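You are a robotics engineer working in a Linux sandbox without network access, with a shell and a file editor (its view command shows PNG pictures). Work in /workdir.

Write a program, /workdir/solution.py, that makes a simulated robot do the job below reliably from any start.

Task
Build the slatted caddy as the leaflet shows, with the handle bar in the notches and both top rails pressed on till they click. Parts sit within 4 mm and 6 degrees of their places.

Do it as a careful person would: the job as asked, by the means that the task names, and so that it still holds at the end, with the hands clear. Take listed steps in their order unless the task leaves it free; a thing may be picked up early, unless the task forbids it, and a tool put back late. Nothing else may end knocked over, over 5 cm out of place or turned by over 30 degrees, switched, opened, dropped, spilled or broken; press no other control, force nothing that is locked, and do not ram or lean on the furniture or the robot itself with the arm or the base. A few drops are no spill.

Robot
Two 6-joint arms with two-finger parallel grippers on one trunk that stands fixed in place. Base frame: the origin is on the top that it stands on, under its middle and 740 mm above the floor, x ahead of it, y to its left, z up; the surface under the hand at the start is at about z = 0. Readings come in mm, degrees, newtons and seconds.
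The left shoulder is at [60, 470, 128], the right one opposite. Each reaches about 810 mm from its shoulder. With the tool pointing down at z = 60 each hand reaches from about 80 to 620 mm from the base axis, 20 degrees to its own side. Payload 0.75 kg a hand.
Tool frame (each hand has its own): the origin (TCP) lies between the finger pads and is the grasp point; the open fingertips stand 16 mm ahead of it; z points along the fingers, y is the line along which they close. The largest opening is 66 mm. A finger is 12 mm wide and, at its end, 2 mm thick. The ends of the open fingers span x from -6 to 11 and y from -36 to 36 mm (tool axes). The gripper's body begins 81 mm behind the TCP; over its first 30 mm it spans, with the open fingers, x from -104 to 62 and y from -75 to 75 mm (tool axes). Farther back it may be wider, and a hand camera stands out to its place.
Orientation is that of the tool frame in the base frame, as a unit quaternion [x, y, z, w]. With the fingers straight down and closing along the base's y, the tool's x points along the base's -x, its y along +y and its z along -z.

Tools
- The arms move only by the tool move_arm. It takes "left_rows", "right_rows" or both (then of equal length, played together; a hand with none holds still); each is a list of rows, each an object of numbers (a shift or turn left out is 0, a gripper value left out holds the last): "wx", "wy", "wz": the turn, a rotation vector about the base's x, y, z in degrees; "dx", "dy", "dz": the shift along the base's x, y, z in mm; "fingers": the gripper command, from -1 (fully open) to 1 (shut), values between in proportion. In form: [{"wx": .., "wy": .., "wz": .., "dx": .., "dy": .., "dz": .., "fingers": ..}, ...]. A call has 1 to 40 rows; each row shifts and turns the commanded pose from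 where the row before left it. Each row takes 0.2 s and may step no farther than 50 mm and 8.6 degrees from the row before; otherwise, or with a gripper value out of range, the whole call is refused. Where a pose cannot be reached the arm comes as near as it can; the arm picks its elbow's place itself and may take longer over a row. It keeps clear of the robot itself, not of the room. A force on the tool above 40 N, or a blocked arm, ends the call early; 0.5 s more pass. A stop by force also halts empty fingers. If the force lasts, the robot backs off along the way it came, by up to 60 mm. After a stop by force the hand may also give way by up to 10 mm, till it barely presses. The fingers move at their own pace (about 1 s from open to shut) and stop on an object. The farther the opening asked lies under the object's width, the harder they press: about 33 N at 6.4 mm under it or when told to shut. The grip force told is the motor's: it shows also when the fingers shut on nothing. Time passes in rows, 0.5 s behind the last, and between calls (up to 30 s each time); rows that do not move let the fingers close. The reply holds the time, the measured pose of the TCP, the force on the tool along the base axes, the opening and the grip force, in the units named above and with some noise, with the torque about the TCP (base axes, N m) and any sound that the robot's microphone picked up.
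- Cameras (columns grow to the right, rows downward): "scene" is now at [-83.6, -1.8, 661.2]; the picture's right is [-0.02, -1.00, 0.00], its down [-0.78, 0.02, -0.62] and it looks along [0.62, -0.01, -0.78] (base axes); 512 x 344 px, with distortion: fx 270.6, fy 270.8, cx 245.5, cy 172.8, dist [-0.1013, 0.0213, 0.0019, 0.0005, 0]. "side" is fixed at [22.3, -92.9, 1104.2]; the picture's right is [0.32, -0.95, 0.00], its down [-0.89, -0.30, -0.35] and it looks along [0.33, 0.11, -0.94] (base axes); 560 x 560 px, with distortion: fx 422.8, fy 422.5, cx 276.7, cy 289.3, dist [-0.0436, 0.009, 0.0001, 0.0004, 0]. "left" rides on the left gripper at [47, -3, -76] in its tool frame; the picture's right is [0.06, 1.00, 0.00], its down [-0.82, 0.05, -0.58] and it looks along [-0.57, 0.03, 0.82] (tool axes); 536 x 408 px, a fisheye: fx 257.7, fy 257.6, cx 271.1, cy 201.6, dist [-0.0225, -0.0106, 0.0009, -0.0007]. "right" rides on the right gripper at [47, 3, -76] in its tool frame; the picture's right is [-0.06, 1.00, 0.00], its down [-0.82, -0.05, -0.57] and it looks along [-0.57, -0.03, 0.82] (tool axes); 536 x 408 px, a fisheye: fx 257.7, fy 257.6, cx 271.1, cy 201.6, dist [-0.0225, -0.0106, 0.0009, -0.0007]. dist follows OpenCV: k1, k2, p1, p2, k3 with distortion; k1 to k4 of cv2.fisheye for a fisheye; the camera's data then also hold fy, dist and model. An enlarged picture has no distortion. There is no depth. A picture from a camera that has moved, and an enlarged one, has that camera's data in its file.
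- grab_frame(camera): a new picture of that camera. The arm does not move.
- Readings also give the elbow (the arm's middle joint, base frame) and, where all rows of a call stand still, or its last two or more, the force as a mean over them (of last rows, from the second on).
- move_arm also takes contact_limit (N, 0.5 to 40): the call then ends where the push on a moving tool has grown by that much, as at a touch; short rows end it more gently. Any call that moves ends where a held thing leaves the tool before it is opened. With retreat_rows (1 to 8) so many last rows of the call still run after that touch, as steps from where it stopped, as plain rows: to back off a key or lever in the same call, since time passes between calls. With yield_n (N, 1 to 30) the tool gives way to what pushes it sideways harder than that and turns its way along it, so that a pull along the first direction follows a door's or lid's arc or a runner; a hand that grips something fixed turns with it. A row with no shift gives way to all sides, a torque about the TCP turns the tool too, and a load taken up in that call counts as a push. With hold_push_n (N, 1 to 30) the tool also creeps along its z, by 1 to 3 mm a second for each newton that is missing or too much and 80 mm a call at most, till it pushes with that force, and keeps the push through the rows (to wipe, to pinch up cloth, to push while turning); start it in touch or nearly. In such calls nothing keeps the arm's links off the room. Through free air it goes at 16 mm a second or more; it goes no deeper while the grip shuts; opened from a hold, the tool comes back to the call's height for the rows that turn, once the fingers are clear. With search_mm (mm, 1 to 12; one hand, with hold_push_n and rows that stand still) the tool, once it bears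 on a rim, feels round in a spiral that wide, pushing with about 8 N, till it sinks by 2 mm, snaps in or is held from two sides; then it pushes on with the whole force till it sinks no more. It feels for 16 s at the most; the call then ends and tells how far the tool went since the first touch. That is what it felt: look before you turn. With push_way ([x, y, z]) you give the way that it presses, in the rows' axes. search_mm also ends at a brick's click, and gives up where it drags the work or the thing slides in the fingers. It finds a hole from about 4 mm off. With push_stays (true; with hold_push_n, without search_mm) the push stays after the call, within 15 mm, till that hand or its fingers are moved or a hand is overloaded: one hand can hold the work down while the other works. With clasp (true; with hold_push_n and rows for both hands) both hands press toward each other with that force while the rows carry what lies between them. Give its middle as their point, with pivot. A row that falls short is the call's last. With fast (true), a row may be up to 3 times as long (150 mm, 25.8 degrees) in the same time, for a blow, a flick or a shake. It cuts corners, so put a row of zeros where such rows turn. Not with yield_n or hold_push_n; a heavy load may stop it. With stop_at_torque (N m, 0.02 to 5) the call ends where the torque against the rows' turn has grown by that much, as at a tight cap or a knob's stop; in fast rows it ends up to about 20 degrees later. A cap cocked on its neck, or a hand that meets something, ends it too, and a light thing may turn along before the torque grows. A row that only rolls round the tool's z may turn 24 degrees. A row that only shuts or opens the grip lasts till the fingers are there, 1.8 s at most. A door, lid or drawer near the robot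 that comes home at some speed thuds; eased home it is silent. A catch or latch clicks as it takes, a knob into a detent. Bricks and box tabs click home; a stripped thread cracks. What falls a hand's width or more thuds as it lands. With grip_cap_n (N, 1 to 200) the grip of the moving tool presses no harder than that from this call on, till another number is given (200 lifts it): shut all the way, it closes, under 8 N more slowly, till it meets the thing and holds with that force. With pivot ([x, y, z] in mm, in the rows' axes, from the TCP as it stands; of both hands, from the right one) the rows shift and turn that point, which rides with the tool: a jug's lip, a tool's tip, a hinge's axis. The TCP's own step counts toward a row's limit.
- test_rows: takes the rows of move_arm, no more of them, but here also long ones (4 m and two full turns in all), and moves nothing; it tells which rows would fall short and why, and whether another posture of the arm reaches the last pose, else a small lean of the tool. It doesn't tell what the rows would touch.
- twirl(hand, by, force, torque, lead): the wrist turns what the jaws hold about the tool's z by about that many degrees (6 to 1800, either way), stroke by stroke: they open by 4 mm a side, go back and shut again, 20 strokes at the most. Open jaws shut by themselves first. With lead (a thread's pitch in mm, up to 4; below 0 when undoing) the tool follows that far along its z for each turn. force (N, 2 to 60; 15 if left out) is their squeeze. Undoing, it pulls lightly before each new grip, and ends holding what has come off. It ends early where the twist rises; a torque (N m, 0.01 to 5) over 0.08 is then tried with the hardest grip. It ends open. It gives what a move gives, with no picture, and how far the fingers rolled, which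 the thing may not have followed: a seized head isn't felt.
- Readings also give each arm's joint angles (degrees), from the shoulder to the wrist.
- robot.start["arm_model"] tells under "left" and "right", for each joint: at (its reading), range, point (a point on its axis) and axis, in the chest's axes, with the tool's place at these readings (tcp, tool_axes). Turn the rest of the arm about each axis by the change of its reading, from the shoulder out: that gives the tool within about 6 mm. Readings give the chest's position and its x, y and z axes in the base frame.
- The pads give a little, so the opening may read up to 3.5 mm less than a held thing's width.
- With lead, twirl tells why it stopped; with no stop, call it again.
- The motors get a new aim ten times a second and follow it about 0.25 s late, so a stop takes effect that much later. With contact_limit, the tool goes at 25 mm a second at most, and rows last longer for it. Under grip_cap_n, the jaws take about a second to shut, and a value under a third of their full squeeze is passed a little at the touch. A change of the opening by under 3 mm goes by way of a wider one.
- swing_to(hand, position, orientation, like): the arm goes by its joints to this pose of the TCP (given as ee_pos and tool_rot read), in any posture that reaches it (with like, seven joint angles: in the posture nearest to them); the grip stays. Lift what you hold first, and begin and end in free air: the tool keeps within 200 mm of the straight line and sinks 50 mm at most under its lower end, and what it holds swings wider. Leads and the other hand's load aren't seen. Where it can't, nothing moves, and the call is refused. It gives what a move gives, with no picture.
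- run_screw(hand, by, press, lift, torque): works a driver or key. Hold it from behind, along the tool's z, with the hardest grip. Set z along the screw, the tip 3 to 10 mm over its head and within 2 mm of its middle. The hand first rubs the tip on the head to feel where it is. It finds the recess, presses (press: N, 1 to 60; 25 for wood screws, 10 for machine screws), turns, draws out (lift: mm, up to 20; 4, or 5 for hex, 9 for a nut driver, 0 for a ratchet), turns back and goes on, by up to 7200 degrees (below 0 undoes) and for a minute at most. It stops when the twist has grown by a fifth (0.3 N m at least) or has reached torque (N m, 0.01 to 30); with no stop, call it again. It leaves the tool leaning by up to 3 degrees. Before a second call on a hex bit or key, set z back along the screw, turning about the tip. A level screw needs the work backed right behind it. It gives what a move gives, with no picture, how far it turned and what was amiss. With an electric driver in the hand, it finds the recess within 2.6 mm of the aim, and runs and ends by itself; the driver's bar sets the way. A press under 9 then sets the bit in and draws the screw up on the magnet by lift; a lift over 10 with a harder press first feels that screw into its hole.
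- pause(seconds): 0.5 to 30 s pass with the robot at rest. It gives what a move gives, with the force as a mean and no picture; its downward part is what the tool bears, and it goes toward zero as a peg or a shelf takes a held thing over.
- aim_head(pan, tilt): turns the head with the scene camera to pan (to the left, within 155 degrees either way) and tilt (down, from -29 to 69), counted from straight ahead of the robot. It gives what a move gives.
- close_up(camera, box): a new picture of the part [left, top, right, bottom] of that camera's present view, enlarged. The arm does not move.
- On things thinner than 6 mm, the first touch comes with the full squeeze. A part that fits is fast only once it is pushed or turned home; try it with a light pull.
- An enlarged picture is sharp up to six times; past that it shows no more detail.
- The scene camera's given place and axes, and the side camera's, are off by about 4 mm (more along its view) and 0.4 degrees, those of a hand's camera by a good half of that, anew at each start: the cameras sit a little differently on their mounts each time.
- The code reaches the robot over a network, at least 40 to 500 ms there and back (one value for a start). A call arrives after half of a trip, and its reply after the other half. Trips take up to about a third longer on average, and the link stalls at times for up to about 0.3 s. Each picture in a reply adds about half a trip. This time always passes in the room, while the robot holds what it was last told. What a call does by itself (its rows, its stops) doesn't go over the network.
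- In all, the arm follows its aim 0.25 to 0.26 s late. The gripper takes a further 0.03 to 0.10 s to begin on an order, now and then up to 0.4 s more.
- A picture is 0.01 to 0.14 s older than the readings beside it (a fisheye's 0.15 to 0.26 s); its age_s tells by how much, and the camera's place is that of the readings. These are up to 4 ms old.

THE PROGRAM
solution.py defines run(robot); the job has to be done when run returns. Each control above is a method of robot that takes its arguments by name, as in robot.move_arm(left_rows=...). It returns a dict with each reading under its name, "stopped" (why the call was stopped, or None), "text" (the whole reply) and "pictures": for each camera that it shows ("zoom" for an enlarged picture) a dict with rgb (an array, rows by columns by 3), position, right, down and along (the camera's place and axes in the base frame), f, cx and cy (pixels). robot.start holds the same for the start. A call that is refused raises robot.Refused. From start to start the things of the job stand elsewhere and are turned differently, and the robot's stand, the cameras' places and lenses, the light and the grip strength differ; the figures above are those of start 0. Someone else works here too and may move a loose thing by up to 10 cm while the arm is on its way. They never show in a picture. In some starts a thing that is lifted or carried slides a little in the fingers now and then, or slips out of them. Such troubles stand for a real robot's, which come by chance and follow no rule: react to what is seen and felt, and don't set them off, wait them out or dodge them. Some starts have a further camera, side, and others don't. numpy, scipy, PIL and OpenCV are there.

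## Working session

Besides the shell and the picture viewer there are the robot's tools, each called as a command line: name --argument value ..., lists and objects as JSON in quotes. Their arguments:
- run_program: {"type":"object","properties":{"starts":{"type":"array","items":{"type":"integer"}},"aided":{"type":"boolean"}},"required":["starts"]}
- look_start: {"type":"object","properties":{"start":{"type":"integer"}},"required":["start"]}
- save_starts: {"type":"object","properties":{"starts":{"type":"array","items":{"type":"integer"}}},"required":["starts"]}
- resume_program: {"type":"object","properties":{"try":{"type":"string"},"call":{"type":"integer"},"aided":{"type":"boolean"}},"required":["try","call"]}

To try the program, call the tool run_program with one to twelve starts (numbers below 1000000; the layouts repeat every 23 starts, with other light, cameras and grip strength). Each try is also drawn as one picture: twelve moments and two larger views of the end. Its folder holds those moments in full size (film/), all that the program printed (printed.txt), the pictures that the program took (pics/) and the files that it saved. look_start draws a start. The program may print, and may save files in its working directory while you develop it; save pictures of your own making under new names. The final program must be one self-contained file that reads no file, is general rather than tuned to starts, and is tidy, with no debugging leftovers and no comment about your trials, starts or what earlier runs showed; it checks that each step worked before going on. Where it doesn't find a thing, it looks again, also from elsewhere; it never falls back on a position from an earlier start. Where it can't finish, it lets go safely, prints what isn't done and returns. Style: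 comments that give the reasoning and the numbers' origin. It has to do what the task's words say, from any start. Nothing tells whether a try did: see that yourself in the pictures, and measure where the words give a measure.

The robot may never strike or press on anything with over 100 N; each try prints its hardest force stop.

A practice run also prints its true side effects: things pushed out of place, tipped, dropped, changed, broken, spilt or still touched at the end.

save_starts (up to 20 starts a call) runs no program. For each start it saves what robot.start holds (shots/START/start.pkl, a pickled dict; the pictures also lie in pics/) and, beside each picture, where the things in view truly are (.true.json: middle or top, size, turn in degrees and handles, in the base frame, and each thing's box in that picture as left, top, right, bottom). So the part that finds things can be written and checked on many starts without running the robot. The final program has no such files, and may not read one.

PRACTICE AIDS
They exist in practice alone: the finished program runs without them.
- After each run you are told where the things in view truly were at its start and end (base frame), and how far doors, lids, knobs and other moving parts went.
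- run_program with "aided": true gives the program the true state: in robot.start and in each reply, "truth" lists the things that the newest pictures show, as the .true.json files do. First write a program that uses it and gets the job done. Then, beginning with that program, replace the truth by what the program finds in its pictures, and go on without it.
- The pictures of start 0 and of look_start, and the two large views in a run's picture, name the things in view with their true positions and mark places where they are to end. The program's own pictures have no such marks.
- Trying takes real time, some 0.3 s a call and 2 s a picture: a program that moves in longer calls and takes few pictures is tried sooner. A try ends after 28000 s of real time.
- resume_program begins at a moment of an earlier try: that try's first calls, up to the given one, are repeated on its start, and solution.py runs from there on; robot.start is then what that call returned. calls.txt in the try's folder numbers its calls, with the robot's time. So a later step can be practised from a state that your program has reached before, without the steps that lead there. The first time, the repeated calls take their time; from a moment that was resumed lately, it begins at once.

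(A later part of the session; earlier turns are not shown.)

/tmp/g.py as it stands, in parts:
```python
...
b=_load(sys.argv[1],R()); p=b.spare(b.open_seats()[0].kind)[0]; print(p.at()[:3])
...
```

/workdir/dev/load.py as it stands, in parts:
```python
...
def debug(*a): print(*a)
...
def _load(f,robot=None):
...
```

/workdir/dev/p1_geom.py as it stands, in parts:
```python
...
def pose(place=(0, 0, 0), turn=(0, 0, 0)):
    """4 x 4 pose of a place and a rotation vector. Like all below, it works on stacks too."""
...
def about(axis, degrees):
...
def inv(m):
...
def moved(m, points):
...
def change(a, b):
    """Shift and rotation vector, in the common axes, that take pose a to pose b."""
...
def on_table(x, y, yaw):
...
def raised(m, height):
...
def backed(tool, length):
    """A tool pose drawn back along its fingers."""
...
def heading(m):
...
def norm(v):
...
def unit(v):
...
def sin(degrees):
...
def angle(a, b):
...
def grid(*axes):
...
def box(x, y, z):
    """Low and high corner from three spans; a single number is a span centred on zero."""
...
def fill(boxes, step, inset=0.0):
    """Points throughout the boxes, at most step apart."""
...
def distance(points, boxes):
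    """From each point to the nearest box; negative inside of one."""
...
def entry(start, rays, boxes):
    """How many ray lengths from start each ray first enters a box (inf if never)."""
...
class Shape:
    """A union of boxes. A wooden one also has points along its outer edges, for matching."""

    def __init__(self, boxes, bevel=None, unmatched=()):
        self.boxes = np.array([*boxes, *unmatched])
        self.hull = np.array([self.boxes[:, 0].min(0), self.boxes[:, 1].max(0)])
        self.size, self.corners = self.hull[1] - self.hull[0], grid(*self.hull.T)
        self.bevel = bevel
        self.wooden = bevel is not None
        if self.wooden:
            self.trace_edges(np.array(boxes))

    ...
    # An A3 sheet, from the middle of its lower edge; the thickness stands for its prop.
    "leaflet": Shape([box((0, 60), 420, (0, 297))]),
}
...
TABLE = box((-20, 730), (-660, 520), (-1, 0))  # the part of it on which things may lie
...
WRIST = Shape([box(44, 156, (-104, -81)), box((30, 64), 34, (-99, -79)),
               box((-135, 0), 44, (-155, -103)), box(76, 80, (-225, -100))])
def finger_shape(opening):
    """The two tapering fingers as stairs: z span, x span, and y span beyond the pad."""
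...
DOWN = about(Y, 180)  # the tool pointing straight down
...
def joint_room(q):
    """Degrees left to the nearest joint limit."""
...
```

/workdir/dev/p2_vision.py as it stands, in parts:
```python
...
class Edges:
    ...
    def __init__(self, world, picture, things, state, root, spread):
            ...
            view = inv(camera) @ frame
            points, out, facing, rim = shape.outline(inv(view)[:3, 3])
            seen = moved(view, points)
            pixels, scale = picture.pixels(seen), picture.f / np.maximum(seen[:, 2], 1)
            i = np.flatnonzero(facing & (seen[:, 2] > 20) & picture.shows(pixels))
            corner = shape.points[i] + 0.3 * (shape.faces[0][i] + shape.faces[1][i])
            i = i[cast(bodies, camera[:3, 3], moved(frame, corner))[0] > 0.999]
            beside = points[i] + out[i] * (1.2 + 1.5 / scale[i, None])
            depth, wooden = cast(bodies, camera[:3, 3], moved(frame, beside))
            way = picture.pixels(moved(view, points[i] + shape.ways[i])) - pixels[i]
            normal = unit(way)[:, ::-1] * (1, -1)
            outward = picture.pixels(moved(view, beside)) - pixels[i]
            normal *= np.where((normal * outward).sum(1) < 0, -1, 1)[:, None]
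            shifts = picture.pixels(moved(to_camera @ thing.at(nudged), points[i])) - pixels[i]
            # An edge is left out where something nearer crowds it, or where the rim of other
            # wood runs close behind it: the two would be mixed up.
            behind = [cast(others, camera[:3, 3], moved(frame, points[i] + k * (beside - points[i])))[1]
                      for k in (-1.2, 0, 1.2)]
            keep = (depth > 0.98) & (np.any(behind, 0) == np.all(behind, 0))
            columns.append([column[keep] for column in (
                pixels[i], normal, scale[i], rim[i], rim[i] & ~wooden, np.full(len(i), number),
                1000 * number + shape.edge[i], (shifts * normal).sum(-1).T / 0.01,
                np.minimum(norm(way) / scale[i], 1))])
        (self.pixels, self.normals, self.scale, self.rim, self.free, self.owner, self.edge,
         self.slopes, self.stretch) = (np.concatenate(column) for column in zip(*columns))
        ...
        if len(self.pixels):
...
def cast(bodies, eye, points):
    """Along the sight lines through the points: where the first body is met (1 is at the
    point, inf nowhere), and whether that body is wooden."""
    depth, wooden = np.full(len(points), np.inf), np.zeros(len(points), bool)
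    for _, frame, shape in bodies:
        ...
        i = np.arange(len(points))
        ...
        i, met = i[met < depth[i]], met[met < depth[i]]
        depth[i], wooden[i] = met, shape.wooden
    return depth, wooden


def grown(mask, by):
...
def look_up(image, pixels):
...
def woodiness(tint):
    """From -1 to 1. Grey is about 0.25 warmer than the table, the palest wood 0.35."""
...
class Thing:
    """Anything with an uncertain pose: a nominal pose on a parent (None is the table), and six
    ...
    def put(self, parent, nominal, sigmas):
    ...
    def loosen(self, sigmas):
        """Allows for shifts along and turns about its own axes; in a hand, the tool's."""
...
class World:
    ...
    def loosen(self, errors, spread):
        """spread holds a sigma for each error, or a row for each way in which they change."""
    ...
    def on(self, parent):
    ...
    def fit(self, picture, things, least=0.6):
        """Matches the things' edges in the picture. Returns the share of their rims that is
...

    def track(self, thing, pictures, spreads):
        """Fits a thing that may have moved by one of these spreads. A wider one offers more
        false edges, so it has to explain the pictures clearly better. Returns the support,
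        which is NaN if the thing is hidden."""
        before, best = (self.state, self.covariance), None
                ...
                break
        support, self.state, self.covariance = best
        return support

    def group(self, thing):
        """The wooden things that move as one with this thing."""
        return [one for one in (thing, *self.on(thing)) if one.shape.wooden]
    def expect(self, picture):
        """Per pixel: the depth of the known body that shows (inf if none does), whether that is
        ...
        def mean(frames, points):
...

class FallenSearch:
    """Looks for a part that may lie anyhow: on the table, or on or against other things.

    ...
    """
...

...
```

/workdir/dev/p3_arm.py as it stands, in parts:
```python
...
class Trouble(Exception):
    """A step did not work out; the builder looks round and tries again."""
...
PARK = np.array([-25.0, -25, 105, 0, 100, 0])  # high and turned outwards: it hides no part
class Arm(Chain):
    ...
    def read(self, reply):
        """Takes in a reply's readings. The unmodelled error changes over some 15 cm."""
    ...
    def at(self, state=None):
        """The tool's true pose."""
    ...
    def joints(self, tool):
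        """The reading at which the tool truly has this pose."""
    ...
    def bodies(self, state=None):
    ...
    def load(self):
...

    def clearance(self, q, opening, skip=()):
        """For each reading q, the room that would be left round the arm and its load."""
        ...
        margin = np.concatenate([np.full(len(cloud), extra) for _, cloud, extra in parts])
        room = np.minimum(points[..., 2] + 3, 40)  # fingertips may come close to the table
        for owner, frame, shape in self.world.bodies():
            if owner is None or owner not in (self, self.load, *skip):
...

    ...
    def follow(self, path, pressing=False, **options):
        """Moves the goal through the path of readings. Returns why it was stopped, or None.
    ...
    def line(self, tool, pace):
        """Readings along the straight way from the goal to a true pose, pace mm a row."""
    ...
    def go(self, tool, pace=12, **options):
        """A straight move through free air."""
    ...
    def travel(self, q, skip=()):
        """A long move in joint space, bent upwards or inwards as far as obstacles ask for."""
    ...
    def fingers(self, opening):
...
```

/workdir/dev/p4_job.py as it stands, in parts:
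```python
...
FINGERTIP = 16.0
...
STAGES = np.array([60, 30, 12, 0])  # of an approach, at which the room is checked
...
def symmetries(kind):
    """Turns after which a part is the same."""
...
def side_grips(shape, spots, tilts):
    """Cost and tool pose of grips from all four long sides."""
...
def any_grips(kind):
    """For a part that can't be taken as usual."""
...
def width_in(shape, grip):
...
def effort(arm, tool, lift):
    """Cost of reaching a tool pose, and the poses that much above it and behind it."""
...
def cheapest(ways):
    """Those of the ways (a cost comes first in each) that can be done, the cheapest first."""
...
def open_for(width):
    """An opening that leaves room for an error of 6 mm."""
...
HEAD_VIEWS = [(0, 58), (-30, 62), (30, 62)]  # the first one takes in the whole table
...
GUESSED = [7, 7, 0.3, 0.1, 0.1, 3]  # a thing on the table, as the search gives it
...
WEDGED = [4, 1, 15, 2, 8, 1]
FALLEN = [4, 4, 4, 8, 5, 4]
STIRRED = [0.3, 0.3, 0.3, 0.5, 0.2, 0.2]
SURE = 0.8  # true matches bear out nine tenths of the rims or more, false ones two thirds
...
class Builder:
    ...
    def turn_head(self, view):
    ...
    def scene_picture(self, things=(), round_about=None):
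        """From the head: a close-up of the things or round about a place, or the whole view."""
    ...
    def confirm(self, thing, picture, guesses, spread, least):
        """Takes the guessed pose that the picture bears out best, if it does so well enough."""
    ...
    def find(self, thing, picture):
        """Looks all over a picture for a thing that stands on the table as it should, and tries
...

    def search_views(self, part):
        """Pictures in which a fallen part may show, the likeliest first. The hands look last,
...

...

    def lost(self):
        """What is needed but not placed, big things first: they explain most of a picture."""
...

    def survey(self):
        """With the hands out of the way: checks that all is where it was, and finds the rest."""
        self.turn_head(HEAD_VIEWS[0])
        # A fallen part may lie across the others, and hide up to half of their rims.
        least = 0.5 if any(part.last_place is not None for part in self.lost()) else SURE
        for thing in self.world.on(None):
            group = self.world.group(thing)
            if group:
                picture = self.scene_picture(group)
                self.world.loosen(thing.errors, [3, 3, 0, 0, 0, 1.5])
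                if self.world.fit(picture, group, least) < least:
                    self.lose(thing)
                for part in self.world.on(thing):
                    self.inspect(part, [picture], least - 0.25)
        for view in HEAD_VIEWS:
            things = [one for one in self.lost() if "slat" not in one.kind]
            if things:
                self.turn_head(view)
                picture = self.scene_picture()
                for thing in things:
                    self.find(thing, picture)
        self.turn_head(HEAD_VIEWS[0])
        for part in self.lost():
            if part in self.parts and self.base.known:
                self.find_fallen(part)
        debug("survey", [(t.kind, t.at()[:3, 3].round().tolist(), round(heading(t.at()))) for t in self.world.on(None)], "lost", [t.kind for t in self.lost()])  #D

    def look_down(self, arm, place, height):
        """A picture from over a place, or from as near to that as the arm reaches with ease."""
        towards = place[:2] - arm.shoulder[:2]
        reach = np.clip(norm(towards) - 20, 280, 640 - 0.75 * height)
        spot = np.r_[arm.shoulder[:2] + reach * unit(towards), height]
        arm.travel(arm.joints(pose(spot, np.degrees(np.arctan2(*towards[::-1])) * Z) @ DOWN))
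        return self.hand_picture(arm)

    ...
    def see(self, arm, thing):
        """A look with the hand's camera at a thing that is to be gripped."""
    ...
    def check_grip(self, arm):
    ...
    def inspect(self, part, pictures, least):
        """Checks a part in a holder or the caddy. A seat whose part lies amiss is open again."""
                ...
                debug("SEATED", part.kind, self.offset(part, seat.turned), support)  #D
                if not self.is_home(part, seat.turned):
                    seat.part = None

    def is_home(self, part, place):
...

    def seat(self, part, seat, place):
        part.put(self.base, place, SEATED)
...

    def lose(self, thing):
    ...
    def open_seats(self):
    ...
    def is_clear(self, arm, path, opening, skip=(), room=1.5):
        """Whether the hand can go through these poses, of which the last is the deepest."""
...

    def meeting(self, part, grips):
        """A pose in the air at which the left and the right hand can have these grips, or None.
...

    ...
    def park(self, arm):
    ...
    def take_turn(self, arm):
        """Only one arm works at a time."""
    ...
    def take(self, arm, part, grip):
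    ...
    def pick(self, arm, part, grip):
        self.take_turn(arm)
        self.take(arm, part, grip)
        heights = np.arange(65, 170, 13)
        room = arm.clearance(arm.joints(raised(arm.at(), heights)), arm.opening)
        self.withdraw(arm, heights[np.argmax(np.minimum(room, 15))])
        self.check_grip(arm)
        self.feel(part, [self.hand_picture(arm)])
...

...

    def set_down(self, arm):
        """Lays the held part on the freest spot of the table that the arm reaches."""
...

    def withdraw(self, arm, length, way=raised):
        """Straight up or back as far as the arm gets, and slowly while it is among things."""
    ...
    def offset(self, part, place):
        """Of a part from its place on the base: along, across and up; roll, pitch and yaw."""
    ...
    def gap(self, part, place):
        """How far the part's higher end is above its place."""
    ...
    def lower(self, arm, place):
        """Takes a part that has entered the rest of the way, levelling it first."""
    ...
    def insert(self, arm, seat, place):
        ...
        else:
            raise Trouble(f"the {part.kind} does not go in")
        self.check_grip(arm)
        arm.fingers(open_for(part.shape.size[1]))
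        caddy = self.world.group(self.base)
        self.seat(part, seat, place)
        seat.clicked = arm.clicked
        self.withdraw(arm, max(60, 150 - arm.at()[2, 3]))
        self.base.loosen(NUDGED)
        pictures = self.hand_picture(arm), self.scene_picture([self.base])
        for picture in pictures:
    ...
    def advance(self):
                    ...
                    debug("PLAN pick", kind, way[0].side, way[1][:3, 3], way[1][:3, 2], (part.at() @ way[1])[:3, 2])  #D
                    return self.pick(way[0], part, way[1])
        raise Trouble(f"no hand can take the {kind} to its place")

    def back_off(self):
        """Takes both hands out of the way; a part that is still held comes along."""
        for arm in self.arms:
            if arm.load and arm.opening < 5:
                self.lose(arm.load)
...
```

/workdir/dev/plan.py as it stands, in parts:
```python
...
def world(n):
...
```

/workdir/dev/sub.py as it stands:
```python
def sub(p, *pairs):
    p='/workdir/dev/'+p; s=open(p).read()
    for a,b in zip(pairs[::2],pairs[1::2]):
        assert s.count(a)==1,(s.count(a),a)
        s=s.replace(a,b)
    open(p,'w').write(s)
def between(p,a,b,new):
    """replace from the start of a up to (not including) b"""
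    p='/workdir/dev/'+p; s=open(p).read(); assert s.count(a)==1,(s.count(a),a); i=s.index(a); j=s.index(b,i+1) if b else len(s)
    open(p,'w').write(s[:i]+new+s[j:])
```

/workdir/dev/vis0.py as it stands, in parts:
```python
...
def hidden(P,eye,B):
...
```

View /tmp/o.png

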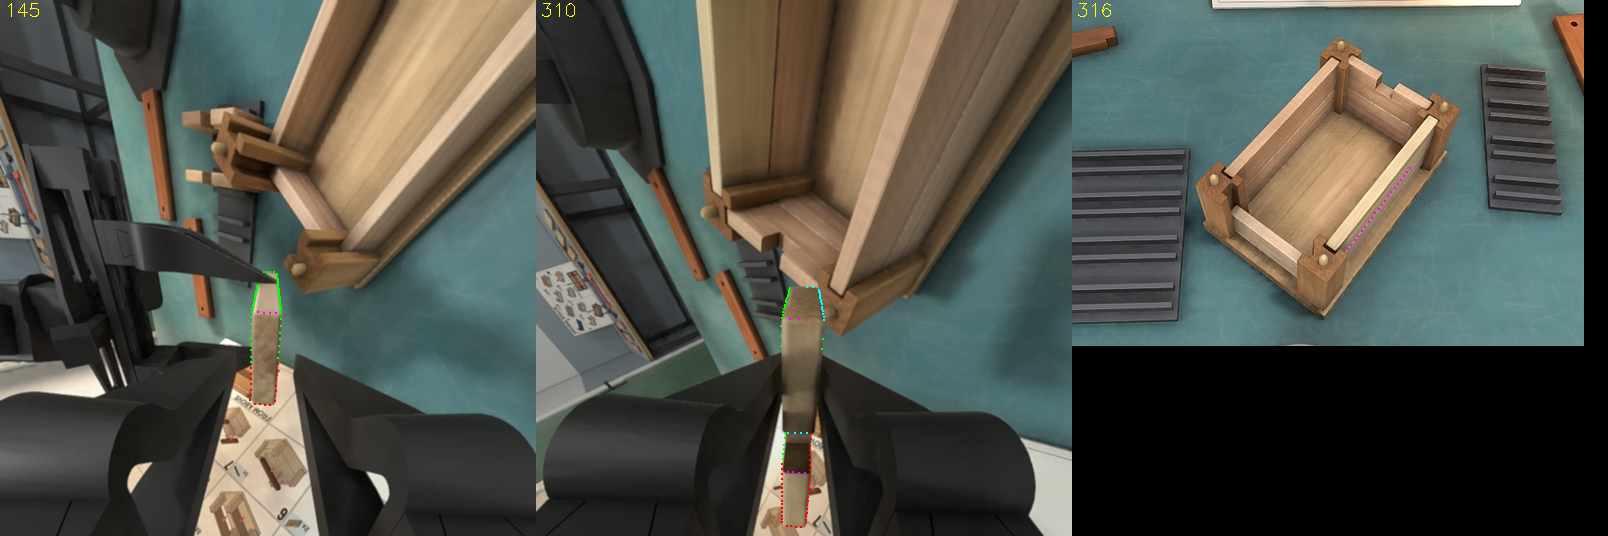

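```bash
cd /workdir; cat > /tmp/g2.py <<'E'
exec(open('/tmp/g.py').read().split('out=[]')[0])
a=b.arms[0]
for c,g in any_grips(p.kind):
    tool=p.at()@g
    if g[0,3]<-50 and tool[2,2]<-.8:
        s=f'{g[:3,3].round()} {tool[:3,2].round(1)} x{tool[:3,0].round(1)} eff {effort(a,tool,55):.0f} q{a.joints(tool).round()}'
        for ow,fr,sh in b.world.bodies():
            d=[distance(moved(inv(fr)@tool,fill(k.boxes,10)),sh.boxes).min() for k in (finger_shape(57),WRIST)]
            if min(d)<7 and ow is not p: s+=f" | {getattr(ow,'kind',ow)} {np.round(d,1)}"
        print(s)
E
python /tmp/g2.py runs/023_start4/ck267.pkl | tail -12
```

```text
[-74. -12.   0.] [-0.   0.1 -1. ] x[-1.   0.2  0.1] eff 0 q[52. 37. 75. -6. 76. 42.] | base [ 9.9 -3.6] | long slat [16.8  3.9]
[-76. -14.   0.] [-0.4  0.2 -0.9] x[-0.9  0.1  0.4] eff 100 q[ 47.  50.  54.   6. 100.  37.] | leaflet [95.4 -1.2] | base [15.1  5.4]
[-52. -14.   0.] [ 0.3  0.1 -1. ] x[-0.9  0.2 -0.3] eff 0 q[ 60.  26.  95. -23.  55.  59.] | base [9.4 2.4] | long slat [-1.  -5.5] | long slat [ 5.  26.4]
[-55. -12.   0.] [-0.   0.1 -1. ] x[-1.   0.2  0.1] eff 0 q[53. 34. 80. -6. 74. 44.] | base [ 9.9 -2.9] | long slat [ 9.4 -2.9]
[-58. -14.   0.] [-0.4  0.2 -0.9] x[-0.9  0.1  0.4] eff 2 q[48. 46. 61.  6. 97. 38.] | base [10.1 -2. ]
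[-58. -14.   0.] [-0.4  0.2 -0.9] x[ 0.9 -0.1 -0.4] eff 2 q[  48.   46.   61.    6.   97. -142.] | base [10.1 -2. ]
[-55. -12.   0.] [-0.   0.1 -1. ] x[ 1.  -0.2 -0.1] eff 0 q[  53.   34.   80.   -6.   74. -136.] | base [ 9.9 -2.9] | long slat [ 9.4 -2.9]
[-52. -14.   0.] [ 0.3  0.1 -1. ] x[ 0.9 -0.2  0.3] eff 0 q[  60.   26.   95.  -23.   55. -121.] | base [ 9.4 -4.2] | long slat [-1.  -5.5] | long slat [ 5.  23.9]
[-76. -14.   0.] [-0.4  0.2 -0.9] x[ 0.9 -0.1 -0.4] eff 100 q[  47.   50.   54.    6.  100. -143.] | base [15.1  5.4]
[-74. -12.   0.] [-0.   0.1 -1. ] x[ 1.  -0.2 -0.1] eff 0 q[  52.   37.   75.   -6.   76. -138.] | base [ 9.9 -3.6] | long slat [16.8  3.9]
[-71. -14.   0.] [ 0.3  0.1 -1. ] x[ 0.9 -0.2  0.3] eff 0 q[  58.   28.   92.  -23.   55. -123.] | base [10.4 -3. ] | long slat [ 6.4 -5.6]
[-68. -13.   0.] [ 0.6 -0.  -0.8] x[ 0.8 -0.2  0.6] eff 0 q[ 64.  24. 106. -53.  43. -93.] | base [ 11.2 -12.3] | long slat [-0.4 -5.7] | long slat [ 2.3 -2.3] | end slat [111.7   2. ]
```

```bash
cd /workdir; cat > /tmp/e.py <<'E'
exec(open('/workdir/dev/sub.py').read())
sub('p1_geom.py','def __init__(self, boxes, bevel=None, unmatched=()):','def __init__(self, boxes, bevel=None, unmatched=(), warm=False):',
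'''        self.wooden = bevel is not None
''','''        self.wooden = bevel is not None
        self.warm = warm or self.wooden  # in colour: wood does not stand out against it
''','Shape([box((0, 60), 420, (0, 297))]),','Shape([box((0, 60), 420, (0, 297))], warm=True),')
sub('p2_vision.py','met, shape.wooden\n    return depth, wooden','met, shape.warm\n    return depth, warm',
'and whether that body is wooden."""\n    depth, wooden = np.full','and whether that body is warm in colour."""\n    depth, warm = np.full','depth[i], wooden[i] = ','depth[i], warm[i] = ',
'depth, wooden = cast(bodies, camera[:3, 3], moved(frame, beside))','depth, warm = cast(bodies, camera[:3, 3], moved(frame, beside))','rim[i] & ~wooden','rim[i] & ~warm')
between('p2_vision.py','class FallenSearch:',None,'''class Clues:
    """The wood and the edges in a picture that nothing known explains."""

    def __init__(self, world, picture):
        self.picture, self.camera = picture, picture.camera.at()
        depth, wooden, plain, tint = world.expect(picture)
        wood = woodiness(tint)
        wood = np.where(grown(wooden, 2), np.minimum(wood, 0) + 0.05, wood)
        # A plane's inverse depth is linear in the picture, so any bend in it is a known edge.
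        bends = np.abs(cv2.Laplacian(self.camera[2, 3] / depth[::2, ::2], -1)) > 2e-4
        known = grown(cv2.resize(bends.astype(np.uint8), picture.size), 1)
        gy, gx = np.gradient(picture.layers[..., :2] * (0.6, 1), axis=(0, 1)) / picture.layers[..., 2:]
        # Doubling a gradient's angle makes it the same for both signs of a step.
        lines = ((gx + 1j * gy) ** 2).sum(-1)
        lines *= ~known / (np.abs(lines) + 0.02 ** 2)
        self.sharp = np.dstack([wood, lines.real, lines.imag]).astype(np.float32) * plain[..., None]
        self.evidence, self.depth = self.sharp, np.minimum(depth, 1e4)

    def blur(self, size):
        """By so many mm on the table."""
        self.evidence = cv2.GaussianBlur(self.sharp, (0, 0), max(size * self.picture.f / self.camera[2, 3], 1))

    def places(self, random, count):
        """Random places just over the table, most of them where the clues are."""
        odds = (self.sharp[..., 0].clip(0) + norm(self.sharp[..., 1:]) + 0.01).astype(float)
        pixels = np.c_[np.divmod(random.choice(odds.size, count, p=odds.ravel() / odds.sum()),
                                 odds.shape[1])[::-1]]
        rays = np.c_[(pixels - self.picture.centre) / self.picture.f, np.ones(count)] @ self.camera[:3, :3].T
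        return self.camera[:2, 3] + rays[:, :2] * (self.camera[2, 3] - 30) / np.maximum(-rays[:, 2:], 0.1)

    def score(self, frames, shape, points, areas):
        """In square mm of unexplained wood; a mm of clear edge counts as 12."""
        views = inv(self.camera) @ frames
        sight = unit(inv(views)[:, :3, 3])

        def sample(points):
            seen = moved(views, points)
            pixels = self.picture.pixels(seen).clip(-9, 9999)
            shown = seen[..., 2] < look_up(self.depth, pixels) + 3
            return look_up(self.evidence, pixels) * shown[..., None], pixels, seen[..., 2]

        wood = (sample(points)[0][..., 0] * (sight @ areas.T).clip(0)).sum(1)
        found, pixels, depth = sample(shape.points[::2])
        way = self.picture.pixels(moved(views, shape.points[::2] + shape.ways[::2])) - pixels
        way = (way[..., 0] + 1j * way[..., 1]) * depth / self.picture.f
        across = -way ** 2 / (np.abs(way) + 1e-9)
        facing = np.maximum(*(sight @ face[::2].T for face in shape.faces)) > 0
        edges = (found[..., 1] * across.real + found[..., 2] * across.imag) * facing
        return wood + 12 * edges @ (2 * np.maximum(np.abs(shape.ways[::2]) @ shape.size / 30, 3))


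class FallenSearch:
    """Looks for a part that may lie anyhow: on the table, or on or against other things.

    A candidate is a place (x, y), a yaw, a pitch and a roll; it is lowered until it rests on
    something, and scores for the clues that it explains.
    """
    CELL = 2.0  # of the map of heights

    def __init__(self, world, pictures, shape):
        self.shape, self.clues = shape, [Clues(world, picture) for picture in pictures]
        spans = [np.arange(*span, self.CELL) for span in TABLE.T[:2]]
        solid = [body for body in world.bodies() if body[0] not in world.arms]
        met = cast(solid, 1e6 * Z, grid(*spans, [0]))[0]
        self.relief = (1e6 * (1 - met)).clip(0).reshape(len(spans[0]), -1).T.astype(np.float32)

        # Points on the hull's six faces, each with its share of the area along its normal.
        points, areas = [], []
        for axis, side in product(range(3), (0, 1)):
            face = shape.hull.copy()
            face[:, axis] = shape.hull[side, axis]
            points.append(grid(*[np.linspace(*span, 2 * int(np.ptp(span) / 8) + 3)[1::2] for span in face.T]))
            share = (2 * side - 1) * shape.size.prod() / shape.size[axis] / len(points[-1])
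            areas.append(np.tile(share * np.eye(3)[axis], (len(points[-1]), 1)))
        solid = distance(np.vstack(points), shape.boxes) < 4.5  # not in a notch
        self.points, self.areas = np.vstack(points)[solid], np.vstack(areas)[solid]

    def rest(self, candidates):
        x, y, yaw, pitch, roll = candidates.T
        frames = on_table(x, y, yaw) @ about(Y, pitch) @ about(X, roll)
        # Slimmed by 2 mm, a part finds its way into a slot or up to a wall.
        skin = moved(frames, self.points * (1 - 4 / self.shape.size))
        under = look_up(self.relief, (skin[..., :2] - TABLE[0, :2]) / self.CELL)
        lowest = moved(frames, self.shape.corners)[..., 2].min(1)
        frames[:, 2, 3] = np.maximum((under - skin[..., 2]).max(1) + 2, -lowest)
        return frames

    def score(self, frames):
        scores = [one.score(frames, self.shape, self.points, self.areas) for one in self.clues]
        return np.mean(scores, 0) - 5 * frames[:, 2, 3]  # things tend to lie low

    def guesses(self, favoured=()):
        """Poses, best first, from many random walks uphill in ever sharper pictures. The
        favoured poses, in grooves or on pegs, are too narrow for a walk to find."""
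        random, count = np.random.default_rng(0), 6000
        places = np.vstack([one.places(random, count // len(self.clues)) for one in self.clues])
        tilted = random.random((count, 2)) < (0.25, 0.5)
        tilts = np.where(tilted, random.normal(size=(count, 2)) * (25, 90), (0, 90))
        candidates = np.c_[places, 360 * random.random(count), tilts]
        for keep, size in (600, 10), (150, 6), (60, 3.5), (30, 2), (30, 1):
            for one in self.clues:
                one.blur(0.4 * size)
            scores = self.score(self.rest(candidates))
            best = self.distinct(self.rest(candidates), scores, keep, size)
            candidates, scores = candidates[best], scores[best]
            for _ in range(12):
                # Most steps change only some of the five numbers, as ridges are narrow.
                shape = (1200 // len(best), *candidates.shape)
                steps = random.normal(size=shape) * (random.random(shape) < 0.5) * (1, 1, 1.2, 1.2, 3)
                tried = (candidates + size * steps).reshape(-1, 5)
                found = self.score(self.rest(tried)).reshape(shape[:2])
                better = found.max(0) > scores
                winners = tried.reshape(shape)[found.argmax(0), np.arange(len(best))]
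                candidates[better], scores[better] = winners[better], found.max(0)[better]
        frames = np.array([*self.rest(candidates), *favoured])
        bonus = np.where(np.arange(len(frames)) < len(candidates), 1, 1.3)
        frames = np.r_[frames, frames @ about(X, 180)]  # the notch may be on the other side
        scores = self.score(frames) * np.r_[bonus, 0.98 * bonus]
        best = self.distinct(frames, scores, 3, 8)
        debug("fallen", *[(frames[i, :3, 3].round().tolist(), frames[i, 2, :3].round(1).tolist(), round(scores[i]), int(i % len(bonus) >= len(candidates))) for i in best])  #D
        return frames[best][scores[best] > 600]

    def distinct(self, frames, scores, count, apart):
        """The best few whose boxes differ by more than apart."""
        extent = frames[:, :3, :3] * self.shape.size ** 0.5 @ frames[:, :3, :3].swapaxes(1, 2)
        marks, chosen = np.c_[frames[:, :3, 3], 4 * extent.reshape(-1, 9)], []
        for i in np.argsort(-scores):
            if len(chosen) < count and (not chosen or norm(marks[chosen] - marks[i]).min() > apart):
                chosen.append(i)
        return np.array(chosen)
''')
sub('p2_vision.py','''    def track(self, thing, pictures, spreads):''','''    def track(self, thing, pictures, spreads, least=0.0):''',
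'''        support, self.state, self.covariance = best
        return support
''','''        support, self.state, self.covariance = best
        if least and not support >= least:
            self.state, self.covariance = before
        return support
''','''which is NaN if the thing is hidden."""''','''which is NaN if the thing is hidden; below least, nothing is learnt."""''')

between('p4_job.py','    def search_views(','    def lost(','''    def likely_places(self, part):
        """Where to look for a fallen part: where the head sees stray wood, and then where the
        caddy hides things from the head."""
        middle = self.base.at()[:3, 3]
        for place in [part.last_place] * (part.last_place is not None) + [None]:
            picture = self.scene_picture(round_about=place)
            guesses = FallenSearch(self.world, [picture], part.shape).guesses(self.in_seats(part))
            yield from guesses[:1 + (place is None), :3, 3]
        yield from (middle, middle + (170, 80, 0), middle + (170, -80, 0))

    def in_seats(self, part):
        """Poses of a part that has dropped into its grooves or onto its pegs, at any depth."""
        return [self.base.at() @ raised(seat.place, height) for seat in self.open_seats()
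                if seat.kind == part.kind for height in np.arange(0, seat.mouth, 2)]

    def find_fallen(self, part):
        """Looks for a part that may lie anyhow, with a hand's camera and the head's together:
        either alone can't tell how high it lies."""
        for place in self.likely_places(part):
            arm = min(self.arms, key=lambda one: norm(one.shoulder - place))
            self.take_turn(arm)
            pictures = self.look_down(arm, place, 220), self.scene_picture(round_about=place)
            self.world.fit(pictures[0], [one for one in self.world.things if one.known and one.shape.wooden])
            for guess in FallenSearch(self.world, pictures, part.shape).guesses(self.in_seats(part)):
                part.put(None, guess, np.zeros(6))
                if self.world.track(part, pictures, [FALLEN], SURE) >= SURE:
                    debug("RECOVER found", part.kind, part.at()[:3, 3], part.at()[2, :3], part.support)  #D
                    seat, place = self.entered(part)
                    if seat and self.is_home(part, place) and (seat.clicked or seat.kind != "top rail"):
                        self.seat(part, seat, place)
                    return
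                part.nominal = None
            self.park(arm)

''')
between('p4_job.py','    def survey(self):','    def look_down(','''    def survey(self):
        """With the hands out of the way: checks that all is where it was, and finds the rest."""
        self.turn_head(HEAD_VIEWS[0])
        doubted = []
        for thing in self.world.on(None):
            group = self.world.group(thing)
            if group:
                picture = self.scene_picture(group)
                self.world.loosen(thing.errors, [3, 3, 0, 0, 0, 1.5])
                if self.world.fit(picture, group, SURE) < SURE:
                    doubted.append((thing, thing.at()))
                    self.lose(thing)
                for part in self.world.on(thing):
                    self.inspect(part, [picture], 0.35)
        for view in HEAD_VIEWS:
            things = [one for one in self.lost() if "slat" not in one.kind]
            if things:
                self.turn_head(view)
                picture = self.scene_picture()
                for thing in things:
                    self.find(thing, picture)
        self.turn_head(HEAD_VIEWS[0])
        for thing, frame in doubted:
            # What is nowhere else may be half hidden under a fallen part.
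            if not thing.known and "slat" not in thing.kind:
                self.confirm(thing, self.scene_picture(round_about=frame[:3, 3]), [frame], GUESSED, 0.5)
        for part in self.parts:
            if self.base.known and not part.known:
                part.parent = part.nominal = None  # its holder may be what is missing
                self.find_fallen(part)
        debug("survey", [(t.kind, t.at()[:3, 3].round().tolist(), round(heading(t.at()))) for t in self.world.on(None)], "lost", [t.kind for t in self.lost()])  #D

''')
sub('p4_job.py','FALLEN = [4, 4, 4, 8, 5, 4]','FALLEN = [3, 3, 3, 5, 3, 2.5]',
'''    def seat(self, part, seat, place):''','''    def entered(self, part):
        """The open seat in whose grooves or on whose pegs the part is, and its pose there."""
        for seat, turn in product(self.open_seats(), symmetries(part.kind)):
            if seat.kind == part.kind and seat.step == self.open_seats()[0].step:
                off = self.offset(part, seat.place @ turn)
                if norm(off[:2]) < 6 and norm(off[3:]) < 12 and off[2] < seat.mouth - 5:
                    return seat, seat.place @ turn
        return None, None

    def seat(self, part, seat, place):''',
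'''                if not self.is_home(part, seat.turned):
                    seat.part = None
''','''                # A rail that has not clicked rests 2 mm high.
                loose = seat.kind == "top rail" and not seat.clicked and self.gap(part, seat.turned) > 1.3
                if loose or not self.is_home(part, seat.turned):
                    seat.part = None
''',
'''        self.take(arm, part, grip)
        heights =''','''        self.take(arm, part, grip)
        seat, place = self.entered(part)
        if seat and self.lower(arm, place):
            return self.release(arm, seat, place)
        heights =''',
'''            raise Trouble(f"the {part.kind} does not go in")
        self.check_grip(arm)
''','''            raise Trouble(f"the {part.kind} does not go in")
        self.release(arm, seat, place)

    def release(self, arm, seat, place):
        """Lets go of a part that is down, and checks that it sits in its place."""
        part = arm.load
        seat.clicked |= arm.clicked
        self.check_grip(arm)
''','''        seat.clicked = arm.clicked
        self.withdraw''','''        self.withdraw''',
'''                    return self.pick(way[0], part, way[1])
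        raise Trouble(f"no hand can take the {kind} to its place")
''','''                    return self.pick(way[0], part, way[1])
        for part in self.parts:
            if part.known and part.parent is None and part.last_place is not None and self.nudge(part):
                self.back_off()
                return self.survey()
        raise Trouble(f"no hand can take the {kind} to its place")
''',
'''    def meeting(self, part, grips):''','''    def free_shifts(self, part):
        """Shifts over the table that take a part into nothing else, as far as each goes. Those
        that end with the most room for a hand come first."""
        ways = on_table(0, 0, heading(part.at()) + np.arange(0, 360, 30))[:, :3, 0]
        shifts = ways[:, None] * np.arange(0, 121, 10)[:, None]
        points, room = moved(part.at(), fill(part.shape.boxes, 10, 1)) + shifts[:, :, None], np.inf
        for owner, frame, shape in self.world.bodies():
            if owner not in (part, *self.arms):
                room = np.minimum(room, distance(moved(inv(frame), points), shape.boxes).min(-1))
        free = np.logical_and.accumulate(room > np.minimum(room[:, :1], 0) - 1.5, axis=1)
        shifts = shifts[:, 3::2][free[:, 3::2]]
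        best = np.full(len(shifts), -20.0)
        grips = [grip for _, grip in side_grips(part.shape, (-40, 0, 40), [0]) if (part.at() @ grip)[2, 2] < -0.6]
        for arm, grip in product(self.arms, grips if len(shifts) else []):
            q = arm.joints(pose(shifts) @ part.at() @ grip)
            room = arm.clearance(q, open_for(width_in(part.shape, grip)), [part, *self.arms], floor=False)
            best = np.maximum(best, np.where(joint_room(q) > 12, room, -20))
        debug("shifts", np.c_[shifts[:, :2], best][np.argsort(norm(shifts) / 15 - best.clip(None, 14))[:5]].round().tolist())  #D
        return shifts[np.argsort(norm(shifts) / 15 - best.clip(None, 14))]

    def touches(self, part, shift):
        """Cost, arm, tool pose and depth of press with which shut fingers can slide a part: from
        behind it, or else by friction on its upper face."""
        frame, ways = part.at(), []
        middle, boxes = frame[:3, 3], part.shape.hull[None]

        def surface(way):
            return 200 - entry(200 * way @ frame[:3, :3], -way[None] @ frame[:3, :3], boxes)[0]

        spots = [(3, middle + surface(Z) * Z, 5)]
        if min(abs(sin(2 * angle(unit(shift), unit(frame[:3, 0] * (1, 1, 0))))), 1) < 0.1:
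            spots.append((0, middle - (surface(-unit(shift)) + 14) * unit(shift) - 3 * Z, 0))
        for (cost, spot, press), arm, yaw, tilt in product(spots, self.arms, range(0, 360, 30), (0, -25, 25)):
            tool = backed(pose(spot, yaw * Z) @ DOWN @ about(Y, tilt), FINGERTIP)
            cost += abs(tilt) / 20 + max(effort(arm, one, 50) for one in (tool, pose(shift) @ tool))
            ways.append((cost, arm, tool, press))
        return cheapest(ways)

    def meeting(self, part, grips):''',
'''    def set_down(self, arm):''','''    def nudge(self, part):
        """Slides a fallen part that no hand can grip to where there is more room, if it can."""
        for shift in self.free_shifts(part)[:12]:
            for _, arm, tool, press in self.touches(part, shift):
                path = pose(np.outer((1, 0.5), shift)) @ tool
                if (self.is_clear(arm, np.r_[raised(path[:1], 50), path], 0, [part], 1)
                        and self.is_clear(arm, backed(tool, STAGES), 0, [part] * bool(press), 1)):
                    debug("NUDGE", shift, arm.side, tool[:3, 2:].T.ravel(), press)  #D
                    touch = inv(part.at()) @ tool
                    self.take_turn(arm)
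                    arm.fingers(0)
                    arm.travel(arm.joints(backed(tool, 50)))
                    self.see(arm, part)
                    tool = part.at() @ touch
                    arm.go(backed(tool, 20))
                    arm.follow(arm.line(raised(tool, -press), 4), pressing=True, contact_limit=12)
                    debug("touch", arm.force, change(tool, arm.at()))  #D
                    arm.follow(arm.line(pose(shift) @ raised(tool, -press), 5), pressing=True, contact_limit=15)
                    debug("slid", arm.force, change(tool, arm.at()))  #D
                    self.withdraw(arm, 50)
                    self.lose(part)
                    part.last_place += shift
                    return True
        return False

    def set_down(self, arm):''')
sub('p3_arm.py','def clearance(self, q, opening, skip=()):','def clearance(self, q, opening, skip=(), floor=True):',
'''        room = np.minimum(points[..., 2] + 3, 40)  # fingertips may come close to the table
''','''        # Fingertips may come close to the table.
        room = np.minimum(points[..., 2] + (3 if floor else 20), 40)
''')
E
python /tmp/e.py; cat > /tmp/g3.py <<'E'
exec(open('/workdir/dev/load.py').read())
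class R:
    def test_rows(s,**k): return {'text':'ok'}
Thing.last_place=None
for f in sys.argv[1:]:
    b=_load(f,R()); p=[p for p in b.parts if p.known and p.parent is None and p.last_place is not None][0]
    for a in b.arms: a.q=PARK.copy()
    b.take_turn=lambda a:1/0
    t0=time.time()
    try: print(b.nudge(p))
    except ZeroDivisionError: pass
    print(time.time()-t0)
E
python /tmp/g3.py runs/023_start4/ck267.pkl runs/023_start6/ck381.pkl; grep -n "checkpoint" runs/023_start4/dbg.txt | tail -13 | head -5;  grep "checkpoint" runs/023_start6/dbg.txt | grep -E "^\[3[5-9]"
```

```text
shifts [[33.0, 38.0, 15.0], [20.0, 23.0, 13.0], [47.0, 17.0, 14.0], [66.0, 23.0, 25.0], [5.0, 29.0, 10.0]]
NUDGE [32.51 37.99  0.  ] left [  0.     0.    -1.   293.66 120.16  38.49] 5
1.407841444015503
shifts [[-29.0, -8.0, 16.0], [-12.0, -48.0, 14.0], [-48.0, 12.0, 24.0], [-36.0, 35.0, 17.0], [-48.0, -14.0, 18.0]]
NUDGE [-28.87  -8.17   0.  ] right [  -0.42    0.     -0.91  206.73 -293.85   55.48] 5
1.742893934249878
352:[280 531s] checkpoint
372:[286 531s] checkpoint
374:[286 531s] checkpoint
394:[292 531s] checkpoint
396:[292 531s] checkpoint
[353 703s] checkpoint
[365 729s] checkpoint
[367 735s] checkpoint
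[381 747s] checkpoint
[381 747s] checkpoint
[398 773s] checkpoint
```

```bash
cd /workdir && ls && wc -l dev/p*.py && tail -3 solution.py && ls runs | tail -20
```

```text
dev
pics
runs
shots
solution.py
start0
tools
   282 dev/p1_geom.py
   495 dev/p2_vision.py
   277 dev/p3_arm.py
   941 dev/p4_job.py
    34 dev/plan.py
  2029 total
LIMIT=2000
DROPS=0.6
RESUME=None
017_start24
017_start26
017_start34
018_start24
018_start34
018_start41
018_start51
018_start60
018_start67
019_start0
020_start22
020_start9
021_start34
022_start34
023_start1
023_start2
023_start3
023_start4
023_start5
023_start6
```

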